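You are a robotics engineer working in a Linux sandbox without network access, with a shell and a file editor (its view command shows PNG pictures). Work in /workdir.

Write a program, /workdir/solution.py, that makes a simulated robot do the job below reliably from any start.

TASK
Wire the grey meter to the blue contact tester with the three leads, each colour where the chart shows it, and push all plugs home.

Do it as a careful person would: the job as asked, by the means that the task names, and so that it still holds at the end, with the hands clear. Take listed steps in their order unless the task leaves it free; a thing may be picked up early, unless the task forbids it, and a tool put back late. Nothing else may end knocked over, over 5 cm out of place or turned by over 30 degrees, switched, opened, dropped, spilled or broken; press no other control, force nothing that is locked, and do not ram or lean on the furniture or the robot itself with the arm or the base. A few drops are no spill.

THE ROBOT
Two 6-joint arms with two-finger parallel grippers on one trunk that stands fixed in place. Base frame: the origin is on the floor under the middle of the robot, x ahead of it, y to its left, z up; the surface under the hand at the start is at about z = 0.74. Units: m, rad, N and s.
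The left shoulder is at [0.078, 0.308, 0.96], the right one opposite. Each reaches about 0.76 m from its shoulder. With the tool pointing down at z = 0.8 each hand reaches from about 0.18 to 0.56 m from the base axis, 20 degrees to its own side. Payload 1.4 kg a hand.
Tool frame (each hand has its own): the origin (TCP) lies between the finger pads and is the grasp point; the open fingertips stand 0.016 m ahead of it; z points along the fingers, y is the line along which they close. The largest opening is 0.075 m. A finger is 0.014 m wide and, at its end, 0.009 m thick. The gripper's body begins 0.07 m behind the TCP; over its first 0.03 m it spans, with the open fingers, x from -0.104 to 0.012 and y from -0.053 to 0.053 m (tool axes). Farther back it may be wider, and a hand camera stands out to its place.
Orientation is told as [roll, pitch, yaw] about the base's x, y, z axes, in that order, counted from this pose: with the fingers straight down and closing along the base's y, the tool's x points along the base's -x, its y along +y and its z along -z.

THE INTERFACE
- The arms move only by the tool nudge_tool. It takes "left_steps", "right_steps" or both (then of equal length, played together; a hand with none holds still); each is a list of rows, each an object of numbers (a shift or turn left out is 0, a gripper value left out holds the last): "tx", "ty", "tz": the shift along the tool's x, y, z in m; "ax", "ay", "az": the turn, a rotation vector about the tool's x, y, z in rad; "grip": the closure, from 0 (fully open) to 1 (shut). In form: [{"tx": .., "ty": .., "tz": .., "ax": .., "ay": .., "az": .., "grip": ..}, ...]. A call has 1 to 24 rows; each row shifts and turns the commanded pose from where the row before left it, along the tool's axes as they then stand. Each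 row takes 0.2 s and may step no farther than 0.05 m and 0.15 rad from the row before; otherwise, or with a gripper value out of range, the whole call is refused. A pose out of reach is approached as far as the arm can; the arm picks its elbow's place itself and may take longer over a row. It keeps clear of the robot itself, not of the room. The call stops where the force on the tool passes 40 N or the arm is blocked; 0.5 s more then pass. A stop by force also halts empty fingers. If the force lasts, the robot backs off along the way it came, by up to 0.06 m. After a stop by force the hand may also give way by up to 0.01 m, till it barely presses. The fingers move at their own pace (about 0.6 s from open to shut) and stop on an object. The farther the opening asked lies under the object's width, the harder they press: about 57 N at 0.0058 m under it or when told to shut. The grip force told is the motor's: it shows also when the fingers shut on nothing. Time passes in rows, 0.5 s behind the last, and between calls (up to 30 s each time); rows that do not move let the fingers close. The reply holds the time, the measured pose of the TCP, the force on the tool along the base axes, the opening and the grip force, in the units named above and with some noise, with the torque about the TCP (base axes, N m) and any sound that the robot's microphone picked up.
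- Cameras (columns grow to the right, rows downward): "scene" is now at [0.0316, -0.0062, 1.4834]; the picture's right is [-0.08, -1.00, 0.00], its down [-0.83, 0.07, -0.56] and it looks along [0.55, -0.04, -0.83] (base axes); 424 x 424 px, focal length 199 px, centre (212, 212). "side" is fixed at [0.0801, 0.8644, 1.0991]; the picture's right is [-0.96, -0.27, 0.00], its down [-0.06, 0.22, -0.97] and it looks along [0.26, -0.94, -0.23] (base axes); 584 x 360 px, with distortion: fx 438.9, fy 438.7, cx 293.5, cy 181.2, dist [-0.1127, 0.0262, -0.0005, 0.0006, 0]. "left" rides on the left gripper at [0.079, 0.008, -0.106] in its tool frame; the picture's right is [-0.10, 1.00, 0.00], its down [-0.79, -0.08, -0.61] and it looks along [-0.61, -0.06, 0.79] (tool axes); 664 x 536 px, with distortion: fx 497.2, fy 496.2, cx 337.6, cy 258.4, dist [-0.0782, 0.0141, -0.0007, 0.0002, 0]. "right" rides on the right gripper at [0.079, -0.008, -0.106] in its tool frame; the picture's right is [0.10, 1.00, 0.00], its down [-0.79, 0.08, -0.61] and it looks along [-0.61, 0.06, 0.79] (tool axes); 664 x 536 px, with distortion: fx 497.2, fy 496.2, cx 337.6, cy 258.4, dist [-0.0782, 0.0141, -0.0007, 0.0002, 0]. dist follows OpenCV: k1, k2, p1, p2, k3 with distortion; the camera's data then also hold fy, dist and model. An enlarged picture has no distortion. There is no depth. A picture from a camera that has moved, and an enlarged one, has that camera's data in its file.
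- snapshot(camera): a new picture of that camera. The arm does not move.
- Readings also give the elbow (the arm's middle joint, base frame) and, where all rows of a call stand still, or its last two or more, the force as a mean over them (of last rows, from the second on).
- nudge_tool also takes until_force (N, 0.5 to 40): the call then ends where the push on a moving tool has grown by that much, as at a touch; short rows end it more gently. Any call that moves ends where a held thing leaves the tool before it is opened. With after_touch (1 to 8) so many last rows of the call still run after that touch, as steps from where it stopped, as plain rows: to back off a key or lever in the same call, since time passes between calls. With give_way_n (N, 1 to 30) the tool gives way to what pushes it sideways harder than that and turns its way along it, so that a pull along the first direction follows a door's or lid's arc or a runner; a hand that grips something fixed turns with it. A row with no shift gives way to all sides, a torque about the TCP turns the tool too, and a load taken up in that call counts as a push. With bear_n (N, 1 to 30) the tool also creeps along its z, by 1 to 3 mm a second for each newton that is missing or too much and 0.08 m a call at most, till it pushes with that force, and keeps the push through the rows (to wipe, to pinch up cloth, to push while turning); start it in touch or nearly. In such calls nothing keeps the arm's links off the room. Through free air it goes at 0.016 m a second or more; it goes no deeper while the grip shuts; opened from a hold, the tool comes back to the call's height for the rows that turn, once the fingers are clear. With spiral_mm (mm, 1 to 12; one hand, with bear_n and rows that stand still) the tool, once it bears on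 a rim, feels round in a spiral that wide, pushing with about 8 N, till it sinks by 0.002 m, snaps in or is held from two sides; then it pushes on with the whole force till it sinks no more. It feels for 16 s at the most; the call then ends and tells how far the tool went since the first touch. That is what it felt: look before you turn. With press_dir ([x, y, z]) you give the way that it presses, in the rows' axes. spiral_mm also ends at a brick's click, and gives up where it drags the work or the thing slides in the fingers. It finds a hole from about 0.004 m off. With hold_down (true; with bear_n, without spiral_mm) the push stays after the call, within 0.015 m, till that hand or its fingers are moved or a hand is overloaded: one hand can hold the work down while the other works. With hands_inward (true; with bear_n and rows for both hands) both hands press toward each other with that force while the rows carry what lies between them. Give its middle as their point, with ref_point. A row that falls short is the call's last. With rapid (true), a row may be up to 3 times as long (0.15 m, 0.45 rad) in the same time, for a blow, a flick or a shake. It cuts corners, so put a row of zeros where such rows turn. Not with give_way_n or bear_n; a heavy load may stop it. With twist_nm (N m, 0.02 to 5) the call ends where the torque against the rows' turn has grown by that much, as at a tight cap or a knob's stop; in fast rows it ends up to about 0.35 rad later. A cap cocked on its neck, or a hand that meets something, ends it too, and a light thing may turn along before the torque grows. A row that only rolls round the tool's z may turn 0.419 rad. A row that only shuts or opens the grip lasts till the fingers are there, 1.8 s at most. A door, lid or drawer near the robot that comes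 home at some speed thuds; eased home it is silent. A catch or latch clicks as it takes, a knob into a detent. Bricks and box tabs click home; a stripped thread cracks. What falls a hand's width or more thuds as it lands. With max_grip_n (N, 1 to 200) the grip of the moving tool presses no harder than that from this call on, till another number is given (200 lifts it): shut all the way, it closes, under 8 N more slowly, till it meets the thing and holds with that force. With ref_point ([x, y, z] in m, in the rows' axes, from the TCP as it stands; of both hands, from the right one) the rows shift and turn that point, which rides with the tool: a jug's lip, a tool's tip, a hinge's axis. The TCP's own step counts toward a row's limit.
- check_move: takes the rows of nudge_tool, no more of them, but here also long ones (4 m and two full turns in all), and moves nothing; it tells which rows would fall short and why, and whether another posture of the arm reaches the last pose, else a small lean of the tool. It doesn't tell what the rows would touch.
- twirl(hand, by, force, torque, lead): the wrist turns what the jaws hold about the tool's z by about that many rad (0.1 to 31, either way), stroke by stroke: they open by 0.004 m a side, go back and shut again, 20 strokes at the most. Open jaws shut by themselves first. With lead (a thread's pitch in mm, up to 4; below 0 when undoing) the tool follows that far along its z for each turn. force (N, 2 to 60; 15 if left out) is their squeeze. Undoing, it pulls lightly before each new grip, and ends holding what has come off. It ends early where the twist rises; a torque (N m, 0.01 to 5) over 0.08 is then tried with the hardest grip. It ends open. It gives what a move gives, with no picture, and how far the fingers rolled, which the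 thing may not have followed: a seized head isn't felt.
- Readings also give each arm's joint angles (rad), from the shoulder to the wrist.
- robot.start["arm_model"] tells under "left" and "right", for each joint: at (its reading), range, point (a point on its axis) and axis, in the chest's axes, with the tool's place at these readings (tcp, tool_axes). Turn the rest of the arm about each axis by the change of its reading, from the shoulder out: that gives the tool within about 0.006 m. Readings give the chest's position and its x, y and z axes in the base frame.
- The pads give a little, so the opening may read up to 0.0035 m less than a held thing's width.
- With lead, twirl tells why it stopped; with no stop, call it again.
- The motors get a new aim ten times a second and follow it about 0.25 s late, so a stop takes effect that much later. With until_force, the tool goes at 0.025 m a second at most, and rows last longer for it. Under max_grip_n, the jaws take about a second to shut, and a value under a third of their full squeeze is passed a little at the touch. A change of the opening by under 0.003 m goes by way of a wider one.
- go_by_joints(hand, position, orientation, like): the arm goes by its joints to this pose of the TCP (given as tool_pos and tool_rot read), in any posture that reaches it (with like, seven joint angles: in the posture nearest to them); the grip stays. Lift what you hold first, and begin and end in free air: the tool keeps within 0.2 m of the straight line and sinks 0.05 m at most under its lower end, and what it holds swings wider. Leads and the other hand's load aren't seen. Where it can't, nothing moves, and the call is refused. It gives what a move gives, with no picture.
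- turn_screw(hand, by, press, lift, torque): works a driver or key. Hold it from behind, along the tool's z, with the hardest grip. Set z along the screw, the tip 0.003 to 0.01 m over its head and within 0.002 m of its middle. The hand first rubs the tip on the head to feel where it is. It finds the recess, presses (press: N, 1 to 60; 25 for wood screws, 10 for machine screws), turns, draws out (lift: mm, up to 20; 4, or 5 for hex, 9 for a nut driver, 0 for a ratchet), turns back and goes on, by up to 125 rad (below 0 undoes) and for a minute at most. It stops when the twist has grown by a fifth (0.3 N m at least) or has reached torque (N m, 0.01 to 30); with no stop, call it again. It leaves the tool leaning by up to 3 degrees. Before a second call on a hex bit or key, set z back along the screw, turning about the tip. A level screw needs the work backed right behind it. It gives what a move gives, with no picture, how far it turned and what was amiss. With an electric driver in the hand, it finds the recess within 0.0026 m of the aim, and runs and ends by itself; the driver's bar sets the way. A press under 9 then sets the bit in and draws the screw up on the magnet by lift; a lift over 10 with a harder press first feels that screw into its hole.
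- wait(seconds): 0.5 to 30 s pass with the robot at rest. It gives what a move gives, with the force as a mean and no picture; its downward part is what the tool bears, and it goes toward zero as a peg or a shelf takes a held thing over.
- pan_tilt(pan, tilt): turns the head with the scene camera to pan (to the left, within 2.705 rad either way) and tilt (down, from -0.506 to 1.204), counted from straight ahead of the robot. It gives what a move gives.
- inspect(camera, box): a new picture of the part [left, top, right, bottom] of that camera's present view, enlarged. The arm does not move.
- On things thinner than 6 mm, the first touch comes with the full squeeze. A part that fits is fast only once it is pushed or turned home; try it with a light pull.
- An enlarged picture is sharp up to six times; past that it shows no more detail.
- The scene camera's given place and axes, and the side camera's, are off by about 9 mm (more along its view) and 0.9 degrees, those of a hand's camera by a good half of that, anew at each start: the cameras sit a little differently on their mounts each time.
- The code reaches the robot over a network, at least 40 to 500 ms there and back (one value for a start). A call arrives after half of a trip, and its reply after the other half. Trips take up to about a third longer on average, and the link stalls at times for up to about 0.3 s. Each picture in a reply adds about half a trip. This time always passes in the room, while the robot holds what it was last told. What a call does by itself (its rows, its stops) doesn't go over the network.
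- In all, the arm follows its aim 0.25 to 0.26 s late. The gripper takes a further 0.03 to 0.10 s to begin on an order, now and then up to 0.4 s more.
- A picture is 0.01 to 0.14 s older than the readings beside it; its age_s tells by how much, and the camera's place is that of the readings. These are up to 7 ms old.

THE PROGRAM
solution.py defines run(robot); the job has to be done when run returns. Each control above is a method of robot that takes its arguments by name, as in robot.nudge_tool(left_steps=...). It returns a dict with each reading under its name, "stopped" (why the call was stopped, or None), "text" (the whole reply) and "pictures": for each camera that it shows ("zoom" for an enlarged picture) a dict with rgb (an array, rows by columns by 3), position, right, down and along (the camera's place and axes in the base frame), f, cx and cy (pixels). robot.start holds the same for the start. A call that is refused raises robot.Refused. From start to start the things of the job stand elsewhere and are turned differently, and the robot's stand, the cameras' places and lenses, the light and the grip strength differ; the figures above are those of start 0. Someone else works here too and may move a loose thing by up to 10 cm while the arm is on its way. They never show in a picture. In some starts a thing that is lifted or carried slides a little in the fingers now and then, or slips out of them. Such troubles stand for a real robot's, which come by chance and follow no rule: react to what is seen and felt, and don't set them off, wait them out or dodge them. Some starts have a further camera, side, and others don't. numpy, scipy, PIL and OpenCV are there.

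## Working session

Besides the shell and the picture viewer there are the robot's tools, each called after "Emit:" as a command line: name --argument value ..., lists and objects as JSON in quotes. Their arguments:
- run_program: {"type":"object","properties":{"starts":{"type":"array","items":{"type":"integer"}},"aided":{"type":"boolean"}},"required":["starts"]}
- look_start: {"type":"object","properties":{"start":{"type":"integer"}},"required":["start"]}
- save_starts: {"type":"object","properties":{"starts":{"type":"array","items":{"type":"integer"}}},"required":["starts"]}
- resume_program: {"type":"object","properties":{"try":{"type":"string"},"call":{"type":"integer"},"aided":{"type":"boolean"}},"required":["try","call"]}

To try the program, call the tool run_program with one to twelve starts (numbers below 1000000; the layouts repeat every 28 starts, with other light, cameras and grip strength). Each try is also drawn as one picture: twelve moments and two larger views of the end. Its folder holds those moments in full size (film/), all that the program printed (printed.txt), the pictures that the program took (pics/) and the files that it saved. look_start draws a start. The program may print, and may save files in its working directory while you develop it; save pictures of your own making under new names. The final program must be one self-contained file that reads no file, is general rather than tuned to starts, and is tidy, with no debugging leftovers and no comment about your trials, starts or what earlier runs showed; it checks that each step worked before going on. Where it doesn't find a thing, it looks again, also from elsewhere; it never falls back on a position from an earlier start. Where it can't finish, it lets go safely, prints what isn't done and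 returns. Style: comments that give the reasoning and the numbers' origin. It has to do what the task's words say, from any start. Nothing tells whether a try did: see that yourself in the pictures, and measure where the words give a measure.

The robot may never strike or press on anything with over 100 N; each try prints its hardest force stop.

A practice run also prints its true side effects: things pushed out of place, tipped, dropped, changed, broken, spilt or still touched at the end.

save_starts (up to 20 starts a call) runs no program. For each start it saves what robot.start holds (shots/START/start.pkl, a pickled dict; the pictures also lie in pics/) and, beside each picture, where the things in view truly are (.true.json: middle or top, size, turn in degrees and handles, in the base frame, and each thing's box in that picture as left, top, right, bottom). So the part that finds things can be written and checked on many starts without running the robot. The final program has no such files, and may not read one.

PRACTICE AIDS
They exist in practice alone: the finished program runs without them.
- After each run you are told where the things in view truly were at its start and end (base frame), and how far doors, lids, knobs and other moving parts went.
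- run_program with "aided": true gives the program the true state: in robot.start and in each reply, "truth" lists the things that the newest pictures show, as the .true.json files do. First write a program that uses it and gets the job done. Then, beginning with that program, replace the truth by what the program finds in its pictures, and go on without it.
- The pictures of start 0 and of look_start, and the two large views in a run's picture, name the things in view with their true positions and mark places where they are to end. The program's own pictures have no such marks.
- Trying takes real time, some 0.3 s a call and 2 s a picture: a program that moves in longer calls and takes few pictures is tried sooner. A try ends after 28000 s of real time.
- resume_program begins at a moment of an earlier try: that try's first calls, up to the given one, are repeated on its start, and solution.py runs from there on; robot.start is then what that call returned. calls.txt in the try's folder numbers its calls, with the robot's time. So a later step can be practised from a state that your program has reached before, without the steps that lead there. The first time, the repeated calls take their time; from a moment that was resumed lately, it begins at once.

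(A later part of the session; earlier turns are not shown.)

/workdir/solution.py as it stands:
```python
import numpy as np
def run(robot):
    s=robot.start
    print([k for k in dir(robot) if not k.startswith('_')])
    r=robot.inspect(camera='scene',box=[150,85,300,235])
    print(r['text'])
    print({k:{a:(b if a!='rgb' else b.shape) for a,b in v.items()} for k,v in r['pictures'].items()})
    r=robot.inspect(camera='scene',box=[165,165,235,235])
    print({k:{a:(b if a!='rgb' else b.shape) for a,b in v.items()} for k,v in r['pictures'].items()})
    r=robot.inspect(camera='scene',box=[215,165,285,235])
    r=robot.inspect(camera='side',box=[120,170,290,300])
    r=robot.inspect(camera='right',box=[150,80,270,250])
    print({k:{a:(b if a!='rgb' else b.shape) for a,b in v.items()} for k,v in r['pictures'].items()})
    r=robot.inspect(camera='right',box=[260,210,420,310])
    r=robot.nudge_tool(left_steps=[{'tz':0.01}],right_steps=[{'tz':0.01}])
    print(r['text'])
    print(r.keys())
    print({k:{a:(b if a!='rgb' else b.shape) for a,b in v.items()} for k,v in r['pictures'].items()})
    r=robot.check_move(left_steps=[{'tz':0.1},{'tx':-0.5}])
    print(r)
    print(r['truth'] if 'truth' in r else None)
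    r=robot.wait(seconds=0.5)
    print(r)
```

```bash
cd /workdir; ls -R runs | head -60; cat runs/003_start0/calls.txt; cut -c1-1500 runs/003_start0/printed.txt | head -80
```

```text
runs:
003_start0

runs/003_start0:
calls.txt
film
film.png
pics
printed.txt
solution.py

runs/003_start0/film:
00_0s.png
01_0s.png
02_0s.png
03_0s.png
04_0s.png
05_0s.png
06_2s.png
07_2s.png
08_2s.png
09_2s.png
10_2s.png
11_2s.png

runs/003_start0/pics:
000_left.json
000_left.png
000_right.json
000_right.png
000_scene.json
000_scene.png
000_side.json
000_side.png
001_zoom.json
001_zoom.png
002_zoom.json
002_zoom.png
003_zoom.json
003_zoom.png
004_zoom.json
004_zoom.png
005_zoom.json
005_zoom.png
006_zoom.json
006_zoom.png
1 0.1 s inspect
2 0.1 s inspect
3 0.2 s inspect
4 0.3 s inspect
5 0.4 s inspect
6 0.5 s inspect
7 1.2 s nudge_tool
8 1.3 s check_move
9 2.3 s wait
['Refused', 'start']
2.83 times; it has an f, cx and cy of its own
{'zoom': {'position': array([ 0.0316, -0.0062,  1.4834]), 'right': array([-0.0797, -0.9968,  0.    ]), 'down': array([-0.829 ,  0.0663, -0.5553]), 'along': array([ 0.5535, -0.0443, -0.8316]), 'f': 561.4, 'cx': 175.3, 'cy': 359.0, 'age_s': 0.047, 'rgb': (424, 424, 3)}}
{'zoom': {'position': array([ 0.0316, -0.0062,  1.4834]), 'right': array([-0.0797, -0.9968,  0.    ]), 'down': array([-0.829 ,  0.0663, -0.5553]), 'along': array([ 0.5535, -0.0442, -0.8316]), 'f': 1203.0, 'cx': 284.7, 'cy': 284.7, 'age_s': 0.051, 'rgb': (424, 424, 3)}}
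{'zoom': {'position': array([ 0.2387, -0.2403,  1.1241]), 'right': array([-0.0979,  0.9952,  0.004 ]), 'down': array([0.7866, 0.0748, 0.6129]), 'along': array([ 0.6096,  0.0631, -0.7902]), 'f': 1532.2, 'cx': 731.5, 'cy': 562.1, 'age_s': 0.048, 'rgb': (536, 664, 3)}}
t: 1.2
left_tool_pos: [0.2898, 0.4168, 1.0045]
left_tool_rot: [0.007, 0.004, 0.002]
left_ft_force: [-0.3, 0.5, 0.2]
left_wrist_torque: [-0.04, 0.01, 0.01]
left_opening: 0.0751
left_gripper_force: 0.1
left_joint angles: [-0.398, 0.101, 0.0, 1.621, 1.419, 1.58, -0.396]
left_elbow: [0.1051, 0.3184, 1.2253]
right_tool_pos: [0.3194, -0.2321, 1.008]
right_tool_rot: [0.003, 0.0, 0.003]
right_ft_force: [2.9, 1.2, 0.9]
right_wrist_torque: [-0.02, 0.05, 0.01]
right_opening: 0.075
right_gripper_force: 0.1
right_joint angles: [0.22, 0.154, 0.0, 1.55, 1.438, 1.567, 0.216]
right_elbow: [0.1213, -0.2864, 1.2214]
left joints allow a turn about the tool's z of: [1.745, -2.618]
right joints allow a turn about the tool's z of: [1.92, -2.443]
chest position: [0.0001, -0.0, 0.96]
chest axes: [[1.0, 0.0, 0.0], [0.0, 1.0, 0.0], [0.0, 0.0, 1.0]]
head pan, tilt: [-0.08, 0.983]
dict_keys(['stopped', 'text', 't', 'left_tool_pos', 'left_tool_rot', 'left_ft_force', 'left_wrist_torque', 'left_opening', 'left_gripper_force', 'left_joint angles', 'left_elbow', 'right_tool_pos', 'right_tool_rot', 'right_ft_force', 'right_wrist_torque', 'right_opening', 'right_gripper_force', 'right_joint angles', 'right_elbow', "left joints allow a turn about the tool's z of", "right joints allow a turn about the tool's z of", 'chest position', 'chest axes', 'head pan, tilt', 'truth', 'pictures'])
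{}
{'stopped': None, 'text': 'left hand would fall short: row 2 (row 2: joint 4 at its end (1 is at the shoulder); short by 0.293 m and 0.0 rad; no clear posture reaches the last pose from here)', 'left hand would fall short': 'row 2 (row 2: joint 4 at its end (1 is at the shoulder); short by 0.293 m and 0.0 rad; no clear posture reaches the last pose from here)', 'truth': [{'name': 'black test lead', 'centre': [0.375, 0.013, 0.743], 'corners': [[0.385, -0.196, 0.749], [0.46, 0.205, 0.747], [0.418, 0.203, 0.742], [0.346, -0.18, 0.747]], 'top_z': 0.749}, {'name': 'black plug', 'centre': [0.485, 0.2, 0.747], 'size': [0.013, 0.013, 0.056], 'yaw': -101.0, 'tilt': 90, 'foot_top_z': [0.74, 0.753]}, {'name': 'black plug', 'centre': [0.411, -0.2, 0.747], 'size': [0.013, 0.013, 0.056], 'yaw': -99.0, 'tilt': 87, 'foot_top_z': [0.739, 0.756]}, {'name': 'yellow test lead', 'centre': [0.283, -0.105, 0.743], 'corners': [[0.313, -0.34, 0.742], [0.391, -0.344, 0.747], [0.329, 0.15, 0.748], [0.252, 0.13, 0.742]], 'top_z': 0.748}, {'name': 'yellow plug', 'centre': [0.355, 0.152, 0.747], 'size': [0.013, 0.013, 0.056], 'yaw': -86.0, 'tilt': 89, 'foot_top_z': [0.74, 0.754]}, {'name': 'yellow plug', 'centre': [0.417, -0.341, 0.747], 'size': [0.013, 0.013, 0.056], 'yaw': -83.0, 'tilt': 90, 'foot_top_z': [0.74, 0.753]}, {'name': 'red test lead', 'centre': [0.356, -0.04, 0.743], 'corners': [[0.352, -0.318, 0.742], [0.467, -0.329, 0.747], [0.462, 0.26, 0.747], [0.349, 0.244, 0.742]], 'top_z': 0.747}, {'n
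[{'name': 'black test lead', 'centre': [0.375, 0.013, 0.743], 'corners': [[0.385, -0.196, 0.749], [0.46, 0.205, 0.747], [0.418, 0.203, 0.742], [0.346, -0.18, 0.747]], 'top_z': 0.749}, {'name': 'black plug', 'centre': [0.485, 0.2, 0.747], 'size': [0.013, 0.013, 0.056], 'yaw': -101.0, 'tilt': 90, 'foot_top_z': [0.74, 0.753]}, {'name': 'black plug', 'centre': [0.411, -0.2, 0.747], 'size': [0.013, 0.013, 0.056], 'yaw': -99.0, 'tilt': 87, 'foot_top_z': [0.739, 0.756]}, {'name': 'yellow test lead', 'centre': [0.283, -0.105, 0.743], 'corners': [[0.313, -0.34, 0.742], [0.391, -0.344, 0.747], [0.329, 0.15, 0.748], [0.252, 0.13, 0.742]], 'top_z': 0.748}, {'name': 'yellow plug', 'centre': [0.355, 0.152, 0.747], 'size': [0.013, 0.013, 0.056], 'yaw': -86.0, 'tilt': 89, 'foot_top_z': [0.74, 0.754]}, {'name': 'yellow plug', 'centre': [0.417, -0.341, 0.747], 'size': [0.013, 0.013, 0.056], 'yaw': -83.0, 'tilt': 90, 'foot_top_z': [0.74, 0.753]}, {'name': 'red test lead', 'centre': [0.356, -0.04, 0.743], 'corners': [[0.352, -0.318, 0.742], [0.467, -0.329, 0.747], [0.462, 0.26, 0.747], [0.349, 0.244, 0.742]], 'top_z': 0.747}, {'name': 'red plug', 'centre': [0.488, 0.261, 0.747], 'size': [0.013, 0.013, 0.056], 'yaw': -88.0, 'tilt': 90, 'foot_top_z': [0.74, 0.753]}, {'name': 'red plug', 'centre': [0.493, -0.329, 0.747], 'size': [0.013, 0.013, 0.056], 'yaw': -90.0, 'tilt': 90, 'foot_top_z': [0.74, 0.753]}, {'name': 'blue contact tester', 'centre': [0.552, -0.187, 0.789], 'size': [0.2, 0.13, 0.098],
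{'stopped': None, 'text': 't: 2.3\nleft_tool_pos: [0.2896, 0.4167, 1.0043]\nleft_tool_rot: [0.007, 0.004, 0.002]\nleft_ft_force: [0.3, 0.6, 0.2]\nleft_mean force: [1.34, 0.76, 0.42]\nleft_wrist_torque: [0.0, 0.01, 0.02]\nleft_opening: 0.0751\nleft_gripper_force: 0.1\nleft_joint angles: [-0.398, 0.099, 0.0, 1.625, 1.417, 1.58, -0.396]\nleft_elbow: [0.1051, 0.3184, 1.2253]\nright_tool_pos: [0.3192, -0.2321, 1.0079]\nright_tool_rot: [0.003, 0.002, 0.004]\nright_ft_force: [0.8, -0.2, 0.6]\nright_mean force: [0.9, 0.31, 0.54]\nright_wrist_torque: [-0.02, 0.02, 0.01]\nright_opening: 0.075\nright_gripper_force: 0.1\nright_joint angles: [0.22, 0.154, 0.0, 1.55, 1.438, 1.567, 0.216]\nright_elbow: [0.1213, -0.2864, 1.2214]\nchest position: [0.0001, -0.0, 0.96]\nchest axes: [[1.0, 0.0, 0.0], [0.0, 1.0, 0.0], [0.0, 0.0, 1.0]]\nhead pan, tilt: [-0.08, 0.983]', 't': 2.3, 'left_tool_pos': [0.2896, 0.4167, 1.0043], 'left_tool_rot': [0.007, 0.004, 0.002], 'left_ft_force': [0.3, 0.6, 0.2], 'left_mean force': [1.34, 0.76, 0.42], 'left_wrist_torque': [0.0, 0.01, 0.02], 'left_opening': 0.0751, 'left_gripper_force': 0.1, 'left_joint angles': [-0.398, 0.099, 0.0, 1.625, 1.417, 1.58, -0.396], 'left_elbow': [0.1051, 0.3184, 1.2253], 'right_tool_pos': [0.3192, -0.2321, 1.0079], 'right_tool_rot': [0.003, 0.002, 0.004], 'right_ft_force': [0.8, -0.2, 0.6], 'right_mean force': [0.9, 0.31, 0.54], 'right_wrist_torque': [-0.02, 0.02, 0.01], 'right_opening': 0.075, 'right_gripper_force': 0.1, 'right_joint ang
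```

```bash
cd /workdir; cat > tmp/mont.py <<'E'
import sys,cv2,numpy as np
# usage: mont.py out cols w files...
out=sys.argv[1]; cols=int(sys.argv[2]); w=int(sys.argv[3]); fs=sys.argv[4:]
ims=[]
for f in fs:
    i=cv2.imread(f); s=w/i.shape[1]
    i=cv2.resize(i,None,fx=s,fy=s,interpolation=cv2.INTER_AREA if s<1 else cv2.INTER_CUBIC)
    cv2.putText(i,f.split('/')[-1][:-4],(3,14),0,0.5,(255,0,255),1)
    ims.append(i)
h=max(i.shape[0] for i in ims)
ims=[np.pad(i,((0,h-i.shape[0]),(0,w-i.shape[1]),(0,0))) for i in ims]
while len(ims)%cols: ims.append(np.zeros_like(ims[0]))
cv2.imwrite(out,np.vstack([np.hstack(ims[i:i+cols]) for i in range(0,len(ims),cols)]))
E
python3 tmp/mont.py tmp/a.png 3 620 runs/003_start0/pics/00[1-6]_zoom.png
```

```text
(no output)
```

View /workdir/tmp/a.png

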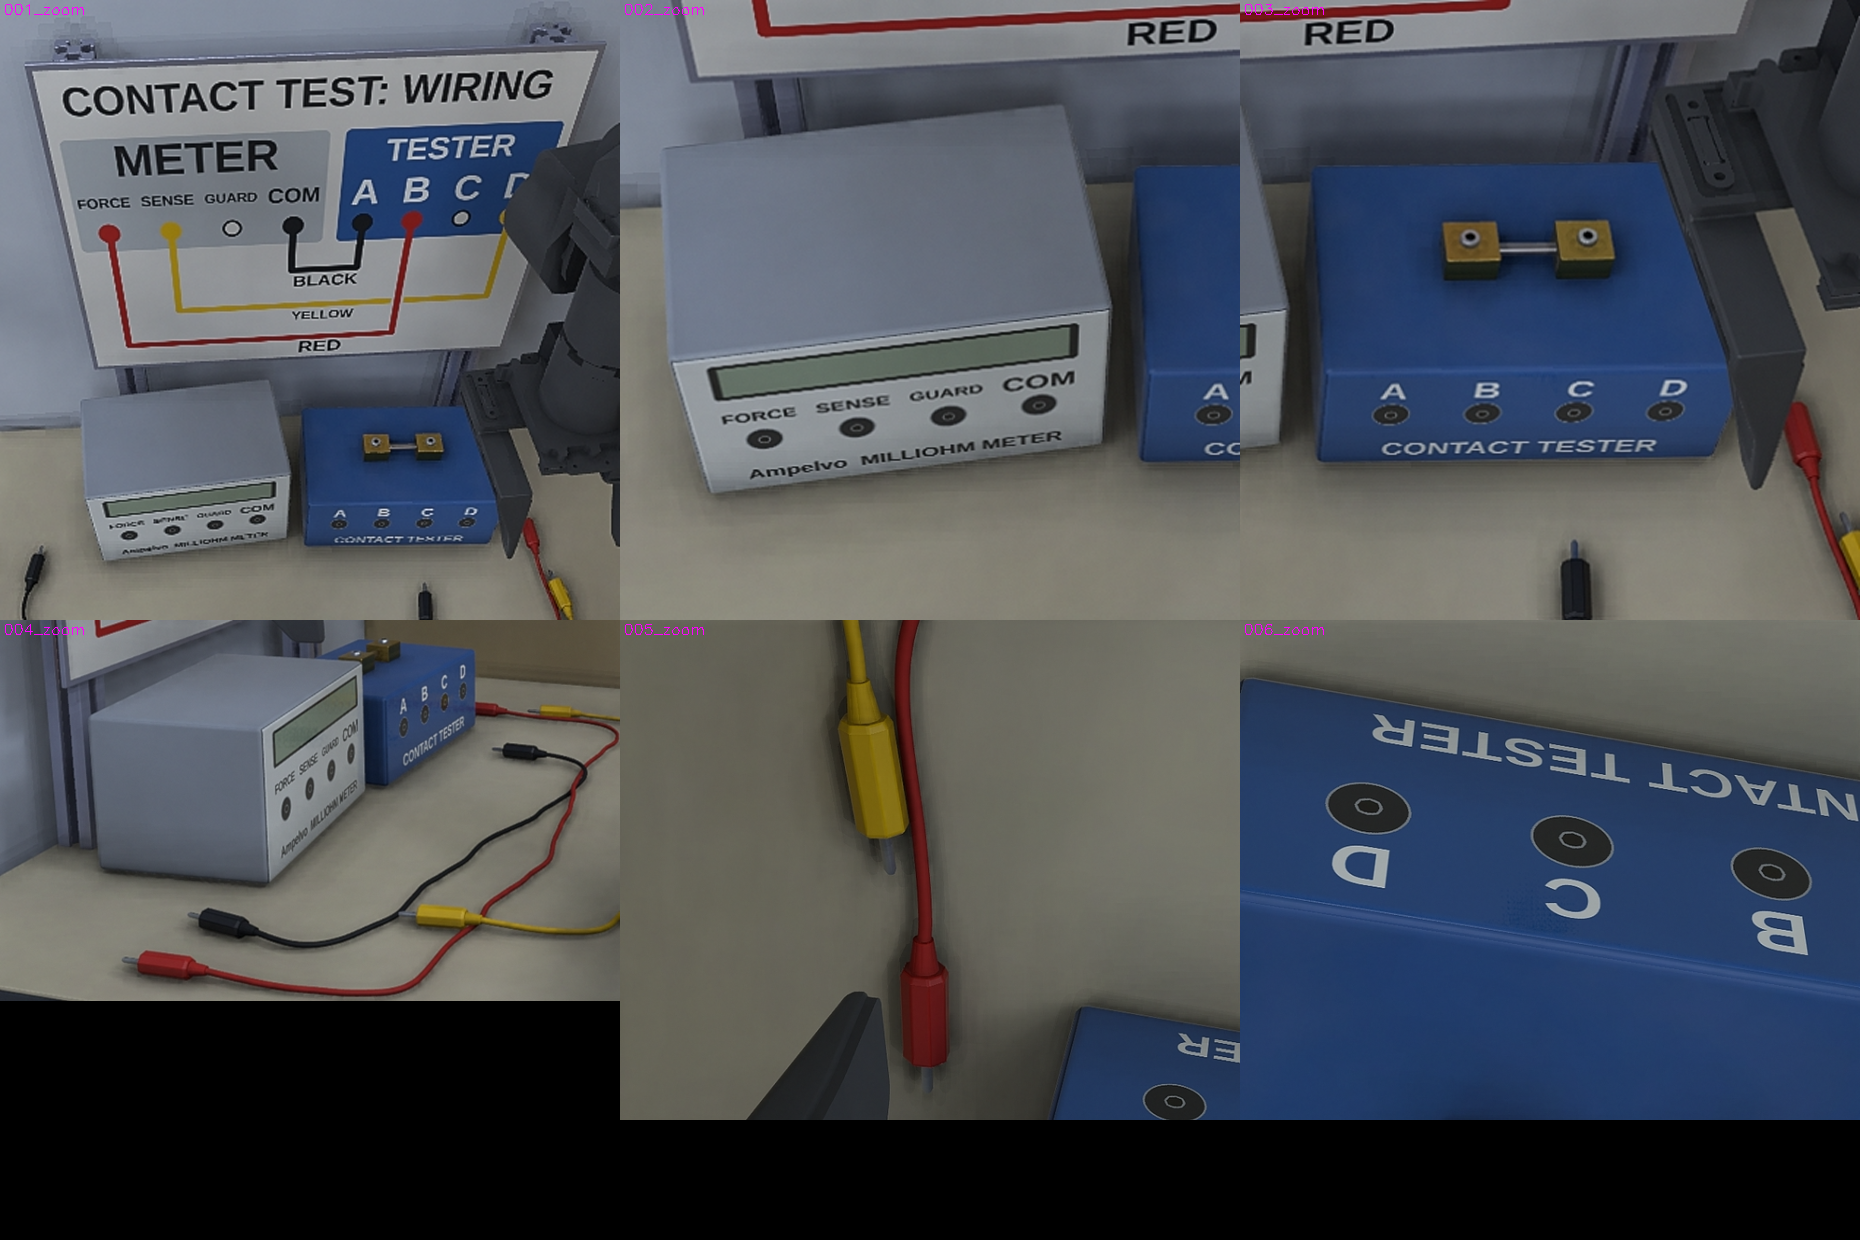

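View /workdir/runs/003_start0/film.png

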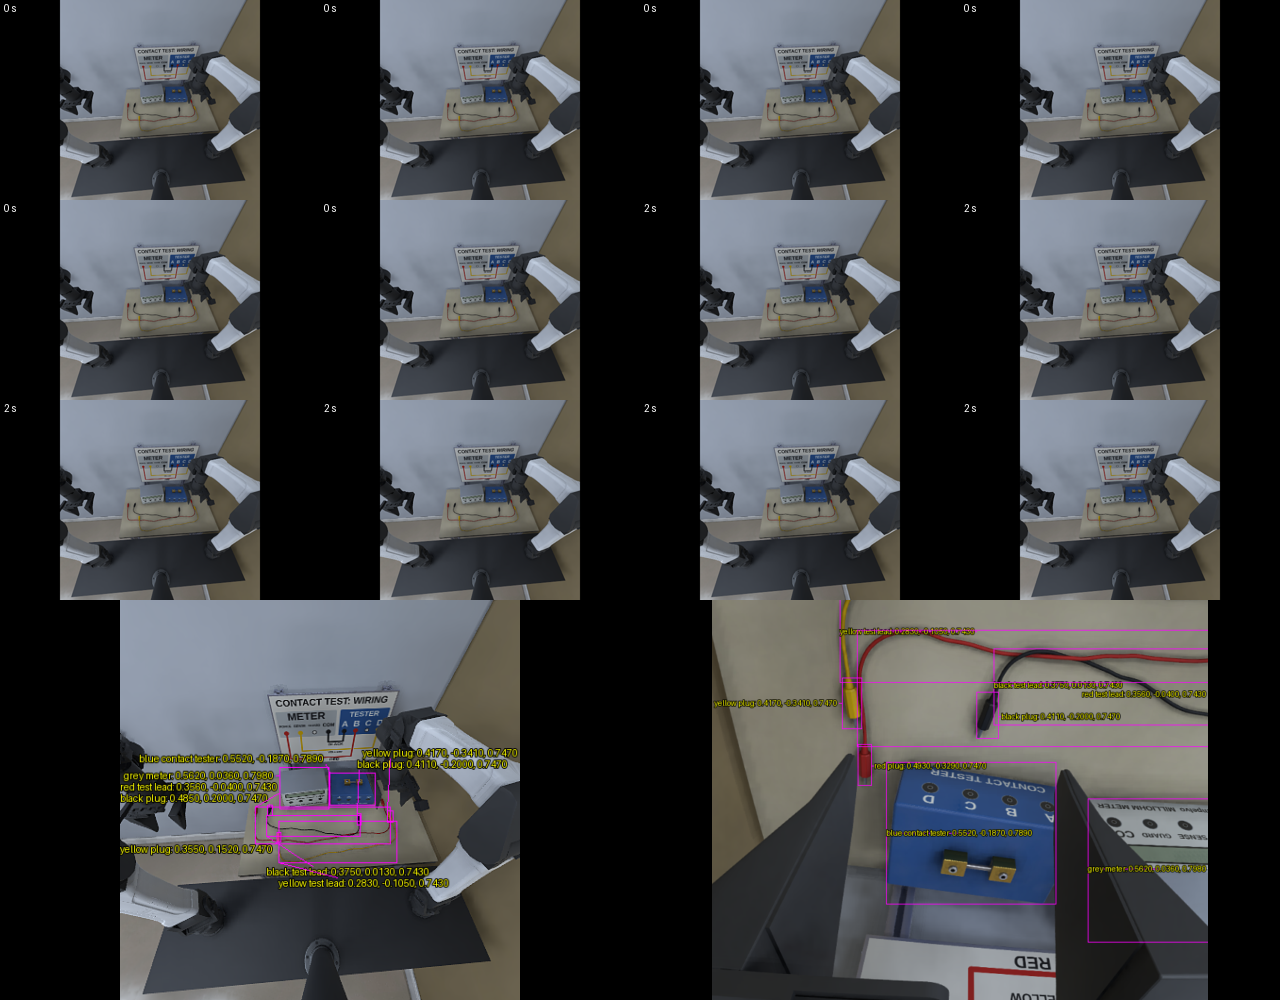

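```bash
cd /workdir; mkdir -p dev; cat > dev/kin.py <<'E'
import numpy as np
from scipy.spatial.transform import Rotation as Rot
R0=np.diag([-1.,1,-1])
def rpy2R(rpy): return Rot.from_euler('xyz',rpy).as_matrix()@R0
def R2rpy(R): return Rot.from_matrix(R@R0).as_euler('xyz')
def toolR(heading,lean,roll=0): return rpy2R([roll,-lean,heading])
def rv(v):
    a=np.linalg.norm(v)
    if a<1e-12: return np.eye(3)
    k=v/a; K=np.array([[0,-k[2],k[1]],[k[2],0,-k[0]],[-k[1],k[0],0]])
    return np.eye(3)+np.sin(a)*K+(1-np.cos(a))*K@K
def logR(R): return Rot.from_matrix(R).as_rotvec()
class Arm:
    def __init__(s,start,hand):
        m=start['arm_model'][hand]; idx=[0,1,3,4,5,6]; s.idx=idx
        c=np.array(start['chest position'])
        s.at=np.array(m['at'])[idx]; s.rng=np.array(m['range'])[idx]
        s.pt=np.array(m['point'])[idx]+c; s.ax=np.array(m['axis'])[idx]; s.ax/=np.linalg.norm(s.ax,axis=1)[:,None]
        s.tcp=np.array(m['tcp'])+c; s.R=Rot.from_matrix(np.array(m['tool_axes']).T).as_matrix()
    def fk(s,q):
        R=np.eye(3); t=np.zeros(3); P=[];A=[]
        for i in range(6):
            P.append(R@s.pt[i]+t); A.append(R@s.ax[i])
            Ri=rv(s.ax[i]*(q[i]-s.at[i])); t=t+R@(s.pt[i]-Ri@s.pt[i]); R=R@Ri
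        return R@s.tcp+t,R@s.R,np.array(P),np.array(A)
    def ik(s,p,R,q0=None):
        q=s.at.copy() if q0 is None else np.array(q0,float)
        for it in range(60):
            pp,RR,P,A=s.fk(q)
            e=np.r_[p-pp,0.3*logR(R@RR.T)]
            if np.linalg.norm(e)<1e-4: break
            J=np.vstack([np.cross(A,pp-P).T,0.3*A.T])
            dq=J.T@np.linalg.solve(J@J.T+1e-4*np.eye(6),e)
            dq*=min(1,0.4/np.abs(dq).max())
            q=np.clip(q+dq,s.rng[:,0],s.rng[:,1])
        return q,np.linalg.norm(e),np.min(np.minimum(q-s.rng[:,0],s.rng[:,1]-q))
E
cat > tmp/reach.py <<'E'
import sys; sys.path.insert(0,'dev')
from kin import *
import pickle,json
for s in range(28):
    d=pickle.load(open(f'shots/{s}/start.pkl','rb'))
    th={}
    for c in ['scene','side','left','right']:
        for x in json.load(open(f'shots/{s}/pics/000_{c}.true.json'))['things']:
            if 'lead' not in x['name']: th[(x['name'],tuple(np.round(x['centre'],2)))]=x
    arms={h:Arm(d,h) for h in ['left','right']}
    def test(p,head):
        o=''
        for h,a in arms.items():
            o+=h[0].upper()+':'
            for lean in [0,20,30,40]:
                q,e,m=a.ik(np.array(p),toolR(head,np.radians(lean)))
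                o+='-' if e>1e-3 else str(min(9,int(m*20)))
            o+=' '
        return o
    line=f'{s:2d} '
    for k,x in sorted(th.items()):
        head=np.radians(x['yaw']+90); f=np.array([np.cos(head),np.sin(head),0]); l=np.array([-f[1],f[0],0])
        if 'plug' in x['name']:
            o=test(x['centre'],head)
            if not any(all(ch not in '-01' for ch in w[3:5]) for w in o.split()): line+=f"\n      {x['name']} {x['centre']} {o}"
        else:
            for u in [0.0675,-0.0675]:
                p=np.array(x['centre'])-f*0.085+l*u; p[2]=0.785
                line+=x['name'][0]+' '+test(p,head)+'| '
    print(line)
E
python3 tmp/reach.py
```

```text
 0 b L:--99 R:9999 | b L:---- R:9999 | g L:8999 R:--99 | g L:-999 R:-999 | 
 1 b L:---- R:9999 | b L:---- R:9999 | g L:---- R:4999 | g L:---- R:9999 | 
      yellow plug [0.684, -0.173, 0.747] L:---- R:---- 
 2 b L:--79 R:-999 | b L:---- R:8999 | g L:7999 R:---4 | g L:-999 R:-999 | 
 3 b L:--99 R:9999 | b L:---- R:9999 | g L:9999 R:-999 | g L:--99 R:-999 | 
 4 b L:---- R:7999 | b L:---- R:8999 | g L:-999 R:--99 | g L:---9 R:-999 | 
 5 b L:--99 R:-999 | b L:---- R:9999 | 
 6 b L:--99 R:-999 | b L:---- R:9999 | g L:5999 R:---- | g L:-999 R:-999 | 
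 7 b L:---9 R:9999 | b L:---- R:9999 | g L:9999 R:-999 | g L:-999 R:6999 | 
 8 
      black plug [0.679, 0.16, 0.747] L:---- R:---- b L:9999 R:---- | b L:-999 R:---- | g L:9997 R:---- | g L:9999 R:---- | 
      red plug [0.615, 0.109, 0.747] L:---4 R:---- 
      yellow plug [0.699, 0.109, 0.747] L:---- R:---- 
 9 b L:---9 R:9999 | b L:---- R:9999 | g L:9999 R:-999 | g L:-999 R:8999 | 
10 b L:---- R:8999 | b L:---- R:9999 | g L:-999 R:-999 | g L:---9 R:5999 | 
11 b L:--59 R:6999 | b L:---- R:9999 | g L:5999 R:---9 | g L:-999 R:-999 | 
12 b L:---9 R:3999 | b L:---- R:8999 | g L:5999 R:--99 | g L:--99 R:-999 | 
13 b L:--99 R:9999 | b L:---- R:9999 | g L:9999 R:--59 | g L:-999 R:-999 | 
14 b L:--99 R:-999 | b L:---- R:8999 | g L:9999 R:---9 | g L:-999 R:-999 | 
15 b L:--99 R:9999 | b L:---- R:9999 | g L:8999 R:--99 | g L:-999 R:6999 | 
16 
      black plug [0.64, -0.251, 0.747] L:---- R:---5 b L:---- R:9999 | b L:---- R:9997 | 
      red plug [0.634, -0.186, 0.747] L:---- R:---9 
17 b L:---9 R:9999 | b L:---- R:9999 | g L:8999 R:--99 | g L:-999 R:-999 | 
18 b L:---- R:9999 | b L:---- R:9999 | g L:-999 R:4999 | g L:---9 R:9999 | 
19 b L:---9 R:8999 | b L:---- R:9999 | g L:9999 R:-999 | g L:-999 R:8999 | 
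20 
      black plug [0.184, -0.464, 0.747] L:---- R:951- b L:---- R:9999 | b L:---- R:9985 | g L:---- R:6999 | g L:---- R:9999 | 
      red plug [0.722, -0.23, 0.747] L:---- R:---- 
21 b L:-999 R:9999 | b L:---- R:9999 | g L:9999 R:--99 | g L:5999 R:-999 | 
22 b L:---9 R:9999 | b L:---- R:9999 | g L:9999 R:-999 | g L:-999 R:6999 | 
23 b L:--99 R:6999 | b L:---- R:9999 | g L:-999 R:---- | g L:-999 R:-999 | 
24 
      black plug [0.616, -0.233, 0.747] L:---- R:--99 b L:---- R:9999 | b L:---- R:9996 | g L:---- R:9999 | g L:---- R:9999 | 
25 b L:---9 R:-999 | b L:---- R:8999 | 
26 b L:--49 R:-999 | b L:---- R:7999 | 
27 b L:-699 R:9999 | b L:---- R:9999 | g L:9999 R:---9 | g L:-999 R:-999 | 
```

```bash
cd /workdir; cat > dev/base.py <<'E'
import time,pickle
class Hand:
    def __init__(s,robot,name):
        s.robot=robot; s.name=name; s.arm=Arm(robot.start,name); s.read(robot.start); s.cp=s.p.copy(); s.cR=s.R.copy()
    def read(s,r):
        n=s.name; s.r=r
        s.p=np.array(r[n+'_tool_pos']); s.R=rpy2R(r[n+'_tool_rot']); s.F=np.array(r[n+'_ft_force']); s.q=np.array(r[n+'_joint angles'])[s.arm.idx]; s.w=r[n+'_opening']
    def rows(s,rows,**kw):
        r=s.robot.nudge_tool(**{s.name+'_steps':rows},**kw); s.read(r); return r
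    def go(s,p,R,grip=None,step=0.035,turn=0.12,frm=None,**kw):
        p0,Rr=(s.p,s.R) if frm is None else frm
        w=logR(Rr.T@R); n=max(1,int(np.ceil(max(np.linalg.norm(p-p0)/step,np.linalg.norm(w)/turn))))
        rows=[]
        for i in range(n):
            d=(Rr@rv(w*i/n)).T@(p-p0)/n
            row=dict(zip(['tx','ty','tz','ax','ay','az'],map(float,np.r_[d,w/n])))
            if grip is not None: row['grip']=grip
            rows.append(row)
        for i in range(0,n,24): r=s.rows(rows[i:i+24],**kw)
        return r
    def show(s,tag=''):
        print(tag,s.name,'t',s.r['t'],'p',np.round(s.p*1000,1),'rpy',np.round(np.degrees(R2rpy(s.R)),1),'F',s.F,'w',s.w,s.r['stopped'] or '')
E
cat > dev/e1.py <<'E'
def run(robot):
    np.set_printoptions(suppress=True,linewidth=200)
    L=Hand(robot,'left'); R=Hand(robot,'right')
    R.go(np.array([0.40,-0.12,0.83]),toolR(0,np.radians(25))); R.show('arrive')
    for i in range(3): R.rows([{}]); R.show('zero')
    for ax,d in [('ty',0.0005),('ty',-0.0005),('tx',0.0005),('tx',-0.0005),('tz',0.0005),('tz',-0.0005)]:
        for i in range(10): R.rows([{ax:d}]); R.show(f'{ax} {d}')
    robot.snapshot(camera='right')
    R.rows([{'grip':0.82}]); R.show('grip')
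    robot.snapshot(camera='right')
    robot.inspect(camera='side',box=[180,80,380,280])
    robot.inspect(camera='scene',box=[190,150,310,270])
    L.go(np.array([0.33,0.2,0.85]),toolR(-1.2,np.radians(35))); L.show()
    robot.snapshot(camera='left')
    robot.snapshot(camera='side')
    robot.snapshot(camera='scene')
    R.rows([{'grip':1}]); R.show('grip')
    robot.snapshot(camera='right')
E
cat dev/kin.py dev/base.py dev/e1.py > solution.py
```

```text
(no output)
```

Emit:
run_program --starts '[0]'

```text
start 0: the program ran to its end; ended at 56 s after 75 calls; force stops 0; side effects: none; picture: runs/004_start0/film.png
truly, at the start (base frame, m): black test lead middle [0.375, 0.013, 0.743]; black plug middle [0.485, 0.2, 0.747], turned -101.0 degrees; black plug middle [0.411, -0.2, 0.747], turned -99.0 degrees; yellow test lead middle [0.283, -0.105, 0.743]; yellow plug middle [0.355, 0.152, 0.747], turned -86.0 degrees; yellow plug middle [0.417, -0.341, 0.747], turned -83.0 degrees; red test lead middle [0.356, -0.04, 0.743]; red plug middle [0.488, 0.261, 0.747], turned -88.0 degrees; red plug middle [0.493, -0.329, 0.747], turned -90.0 degrees; blue contact tester middle [0.552, -0.187, 0.789], turned -93.0 degrees; grey meter middle [0.562, 0.036, 0.798], turned -85.0 degrees
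truly, at the end (base frame, m): black test lead middle [0.375, 0.013, 0.743]; black plug middle [0.485, 0.2, 0.747], turned -101.0 degrees; black plug middle [0.411, -0.2, 0.747], turned -99.0 degrees; yellow test lead middle [0.283, -0.105, 0.743]; yellow plug middle [0.355, 0.152, 0.747], turned -86.0 degrees; yellow plug middle [0.417, -0.341, 0.747], turned -83.0 degrees; red test lead middle [0.356, -0.04, 0.743]; red plug middle [0.488, 0.261, 0.747], turned -88.0 degrees; red plug middle [0.493, -0.329, 0.747], turned -90.0 degrees; blue contact tester middle [0.552, -0.187, 0.789], turned -93.0 degrees; grey meter middle [0.562, 0.036, 0.798], turned -85.0 degrees
-0.9 -0.8] w 0.075 
tx -0.0005 right t 33.9 p [ 399.8 -120.5  830.3] rpy [  0.1 -25.1  -0.3] F [-0.7 -0.8 -0.5] w 0.075 
tx -0.0005 right t 34.7 p [ 400.1 -120.1  829.9] rpy [  0.1 -25.1  -0.3] F [-0.5  0.1  0.1] w 0.075 
tz 0.0005 right t 35.5 p [ 400.1 -120.1  829.9] rpy [  0.1 -25.1  -0.3] F [-1.1 -0.5  0.3] w 0.075 
tz 0.0005 right t 36.2 p [ 400.4 -119.4  828.7] rpy [  0.1 -25.   -0.2] F [-1.2 -0.4 -0.7] w 0.075 
tz 0.0005 right t 37.0 p [ 400.4 -119.3  828.7] rpy [  0.1 -25.   -0.2] F [-1.3 -1.   0.7] w 0.075 
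tz 0.0005 right t 37.8 p [ 401.  -119.3  828.2] rpy [  0.  -25.   -0.2] F [-0.3 -1.6  0.5] w 0.075 
tz 0.0005 right t 38.5 p [ 401.  -119.3  828.2] rpy [  0.  -25.   -0.2] F [-1.8  0.6  0. ] w 0.075 
tz 0.0005 right t 39.3 p [ 400.8 -119.9  827.7] rpy [  0.  -25.   -0.3] F [-0.5  1.6  0.9] w 0.075 
tz 0.0005 right t 40.0 p [ 400.7 -119.7  827.3] rpy [  0.  -25.   -0.2] F [0.5 0.3 0.8] w 0.075 
tz 0.0005 right t 40.8 p [ 400.7 -119.8  827.3] rpy [  0.  -24.9  -0.2] F [-0.9  0.4 -0.2] w 0.075 
tz 0.0005 right t 41.5 p [ 400.3 -120.4  826.5] rpy [  0.  -24.9  -0.2] F [-0.2  0.7 -0.2] w 0.075 
tz 0.0005 right t 42.3 p [ 400.9 -120.9  825.7] rpy [  0.  -24.9  -0.3] F [-0.5  0.4  0.8] w 0.075 
tz -0.0005 right t 43.0 p [ 400.9 -120.9  825.7] rpy [  0.  -24.9  -0.3] F [-0.5  0.   0. ] w 0.075 
tz -0.0005 right t 43.8 p [ 401.5 -120.1  826.3] rpy [  0.  -24.9  -0.2] F [ 0.5  1.  -0.6] w 0.075 
tz -0.0005 right t 44.6 p [ 401.3 -119.9  826. ] rpy [  0.  -24.9  -0.2] F [-0.2 -0.5 -0.6] w 0.075 
tz -0.0005 right t 45.3 p [ 401.5 -119.8  826.5] rpy [  0.  -24.9  -0.2] F [ 0.5  0.6 -1.2] w 0.075 
tz -0.0005 right t 46.1 p [ 400.8 -119.3  827.1] rpy [ -0.  -25.   -0.1] F [1.2 0.2 0. ] w 0.075 
tz -0.0005 right t 46.8 p [ 401.1 -119.6  827.4] rpy [  0.  -25.   -0.2] F [-1.6 -1.  -0.7] w 0.075 
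tz -0.0005 right t 47.6 p [ 401.2 -119.7  827.5] rpy [  0.  -25.   -0.2] F [-0.2 -1.3  1.2] w 0.075 
tz -0.0005 right t 48.4 p [ 400.8 -120.2  828.1] rpy [  0.  -25.   -0.2] F [ 1.   0.2 -0.3] w 0.075 
tz -0.0005 right t 49.1 p [ 400.1 -119.9  828.7] rpy [  0.  -25.   -0.2] F [ 1.8  0.2 -0.7] w 0.075 
tz -0.0005 right t 49.9 p [ 400.1 -119.8  828.6] rpy [  0.  -25.   -0.2] F [ 1.2 -0.3 -0.3] w 0.075 
grip right t 51.1 p [ 399.7 -120.4  829.6] rpy [  0.1 -25.1  -0.2] F [1.  0.5 0. ] w 0.0138 
 left t 54.3 p [328.8 202.6 849.4] rpy [ -0.1 -34.8 -68.5] F [-1.7  1.3  1.4] w 0.0751 
grip right t 55.5 p [ 399.7 -120.4  829.6] rpy [  0.1 -25.1  -0.2] F [ 0.2  0.3 -0.4] w 0.0
```

```bash
cd /workdir; head -42 runs/004_start0/printed.txt | cut -c1-100 | sed 's/right t//;s/rpy//'; ls runs/004_start0/pics/*.png; python3 tmp/mont.py tmp/a.png 3 620 runs/004_start0/pics/00[1-8]_*.png
```

```text
arrive  2.1 p [ 400.9 -120.1  830. ]  [ -0.  -24.9   0.3] F [ 0.1 -0.4  1.6] w 0.075 
zero  2.9 p [ 400.6 -120.8  829.7]  [  0.1 -24.9   0. ] F [ 0.  -0.2  0.4] w 0.075 
zero  3.6 p [ 400.6 -120.8  829.7]  [  0.1 -24.9   0. ] F [0.7 0.5 0.2] w 0.075 
zero  4.4 p [ 400.6 -120.8  829.7]  [  0.1 -24.9   0. ] F [0.2 0.2 0.4] w 0.075 
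ty 0.0005  5.1 p [ 400.6 -119.8  830.4]  [  0.1 -24.9  -0.1] F [-1.  -0.6 -0.3] w 0.075 
ty 0.0005  5.9 p [ 400.5 -118.9  830.4]  [  0.2 -25.    0. ] F [-2.3 -1.1  0.1] w 0.075 
ty 0.0005  6.7 p [ 400.7 -117.6  830.9]  [  0.2 -25.   -0.1] F [-0.8 -0.8  0.8] w 0.075 
ty 0.0005  7.4 p [ 400.7 -117.5  830.9]  [  0.2 -25.   -0.1] F [-1.2 -0.2 -0.2] w 0.075 
ty 0.0005  8.2 p [ 400.5 -116.6  829.8]  [  0.2 -24.9  -0. ] F [-1.8 -1.   1.2] w 0.075 
ty 0.0005  8.9 p [ 400.3 -116.2  830.1]  [  0.2 -24.9  -0. ] F [-0.8 -1.5  0.4] w 0.075 
ty 0.0005  9.7 p [ 399.7 -115.6  830.1]  [  0.1 -24.9   0. ] F [ 2.4  1.1 -0.7] w 0.075 
ty 0.0005  10.4 p [ 399.6 -115.8  829.9]  [  0.1 -24.9   0. ] F [ 0.8  0.9 -0.2] w 0.075 
ty 0.0005  11.2 p [ 399.4 -115.4  829.8]  [  0.1 -24.9   0. ] F [-0.8  0.6 -0.5] w 0.075 
ty 0.0005  11.9 p [ 400.1 -115.   830.2]  [  0.2 -24.9  -0. ] F [-0.7 -1.1 -0.6] w 0.075 
ty -0.0005  12.7 p [ 400.7 -114.2  831.4]  [  0.2 -25.    0. ] F [-1.2 -1.7  0.4] w 0.075 
ty -0.0005  13.4 p [ 399.4 -115.4  830.1]  [  0.1 -24.8  -0.1] F [0.5 1.2 0.6] w 0.075 
ty -0.0005  14.2 p [ 399.2 -116.8  829.9]  [  0.1 -24.8  -0.2] F [ 1.9  0.9 -1.3] w 0.075 
ty -0.0005  15.0 p [ 399.4 -116.7  829.7]  [  0.1 -24.8  -0.2] F [-0.2  0.2  0.6] w 0.075 
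ty -0.0005  15.7 p [ 399.1 -117.8  829.3]  [  0.1 -24.8  -0.2] F [ 0.5  0.2 -0.8] w 0.075 
ty -0.0005  16.5 p [ 399.1 -117.8  829.1]  [  0.1 -24.8  -0.2] F [1.7 0.5 0.2] w 0.075 
ty -0.0005  17.2 p [ 399.1 -117.8  829.2]  [  0.1 -24.8  -0.2] F [1.1 1.  0.2] w 0.075 
ty -0.0005  18.0 p [ 399.5 -119.5  828.5]  [ -0.  -24.8  -0.2] F [0.9 1.5 0.1] w 0.075 
ty -0.0005  18.8 p [ 399.6 -119.5  828.6]  [ -0.  -24.8  -0.2] F [-0.7  0.7 -0.7] w 0.075 
ty -0.0005  19.5 p [ 399.6 -119.1  829.3]  [  0.  -24.9  -0.2] F [ 1.5  0.9 -1.2] w 0.075 
tx 0.0005  20.3 p [ 399.6 -119.1  829.2]  [ -0.  -24.8  -0.2] F [0.7 0.  0.6] w 0.075 
tx 0.0005  21.0 p [ 398.  -119.9  828.8]  [ -0.  -24.8  -0.2] F [1.5 1.8 0.3] w 0.075 
tx 0.0005  21.8 p [ 397.7 -119.3  828.8]  [  0.  -24.8  -0.1] F [ 0.1 -0.3 -0.7] w 0.075 
tx 0.0005  22.5 p [ 397.8 -119.7  829.7]  [  0.  -24.9  -0.1] F [ 0.5  0.2 -0.6] w 0.075 
tx 0.0005  23.3 p [ 396.9 -120.5  829. ]  [ -0.  -24.8  -0.2] F [ 0.8  1.6 -0.4] w 0.075 
tx 0.0005  24.0 p [ 396.2 -120.5  828.2]  [ -0.1 -24.7  -0.1] F [ 1.9 -0.3 -0.3] w 0.075 
tx 0.0005  24.8 p [ 396.2 -120.6  828.2]  [ -0.1 -24.7  -0.1] F [ 0.5  0.6 -0.1] w 0.075 
tx 0.0005  25.5 p [ 395.1 -120.4  828. ]  [ -0.1 -24.7   0. ] F [ 1.3  1.7 -0.7] w 0.075 
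tx 0.0005  26.3 p [ 395.1 -120.4  828. ]  [ -0.1 -24.7   0. ] F [ 0.7  0.2 -0.5] w 0.075 
tx 0.0005  27.1 p [ 394.5 -120.7  827.6]  [ -0.1 -24.7   0. ] F [1.  0.7 0. ] w 0.075 
tx -0.0005  27.8 p [ 394.6 -120.2  827.4]  [ -0.1 -24.7   0. ] F [-0.3 -0.4  0. ] w 0.075 
tx -0.0005  28.6 p [ 395.3 -120.3  827.3]  [  0.  -24.8  -0.1] F [-1.   0.1  0. ] w 0.075 
tx -0.0005  29.3 p [ 395.4 -120.4  827.6]  [  0.  -24.8  -0.1] F [ 0.9 -0.1 -0.4] w 0.075 
tx -0.0005  30.1 p [ 396.1 -119.7  828.7]  [  0.1 -24.9  -0.1] F [-0.6  0.9 -0.4] w 0.075 
tx -0.0005  30.8 p [ 396.9 -119.6  828.8]  [  0.1 -25.   -0.1] F [-0.8 -0.3  1.1] w 0.075 
tx -0.0005  31.6 p [ 398.5 -119.4  829.4]  [  0.1 -25.1  -0.2] F [-1.8 -0.5  0.1] w 0.075 
tx -0.0005  32.4 p [ 398.6 -119.4  829.5]  [  0.2 -25.1  -0.3] F [-2.   0.  -0.4] w 0.075 
tx -0.0005  33.1 p [ 398.6 -119.8  829.6]  [  0.1 -25.   -0.3] F [ 0.3 -0.9 -0.8] w 0.075 
runs/004_start0/pics/000_left.png
runs/004_start0/pics/000_right.png
runs/004_start0/pics/000_scene.png
runs/004_start0/pics/000_side.png
runs/004_start0/pics/074_right.png
runs/004_start0/pics/076_right.png
runs/004_start0/pics/077_zoom.png
runs/004_start0/pics/078_zoom.png
runs/004_start0/pics/081_left.png
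runs/004_start0/pics/082_side.png
runs/004_start0/pics/083_scene.png
runs/004_start0/pics/085_right.png
[ WARN:0@0.018] global loadsave.cpp:275 findDecoder imread_('runs/004_start0/pics/00[1-8]_*.png'): can't open/read file: check file path/integrity
Traceback (most recent call last):
  File "/workdir/tmp/mont.py", line 6, in <module>
    i=cv2.imread(f); s=w/i.shape[1]
                         ^^^^^^^
AttributeError: 'NoneType' object has no attribute 'shape'
```

View /workdir/tmp/a.png

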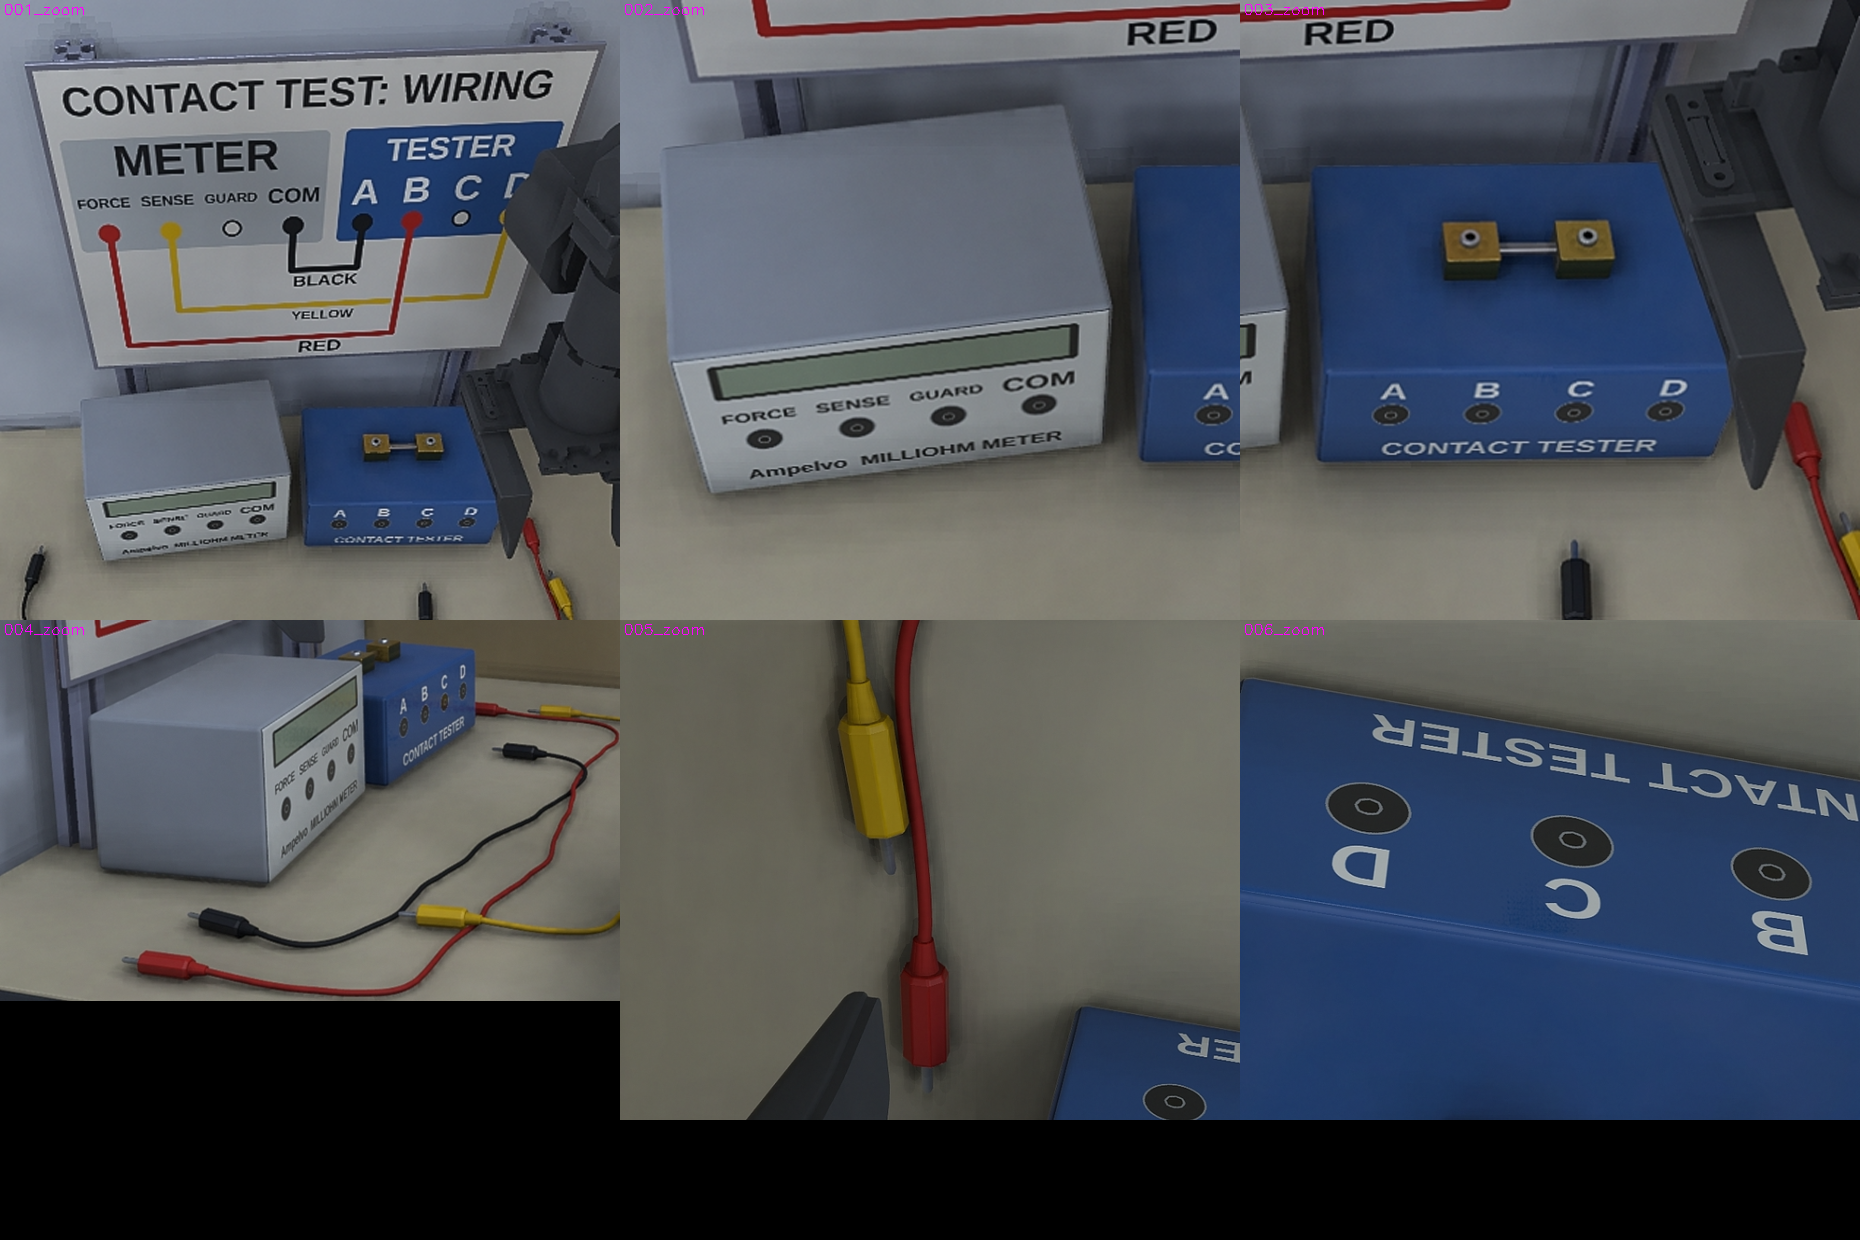

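```bash
cd /workdir; python3 tmp/mont.py tmp/a.png 3 620 runs/004_start0/pics/0{74,76,77,81,82,85}_*.png
```

```text
(no output)
```

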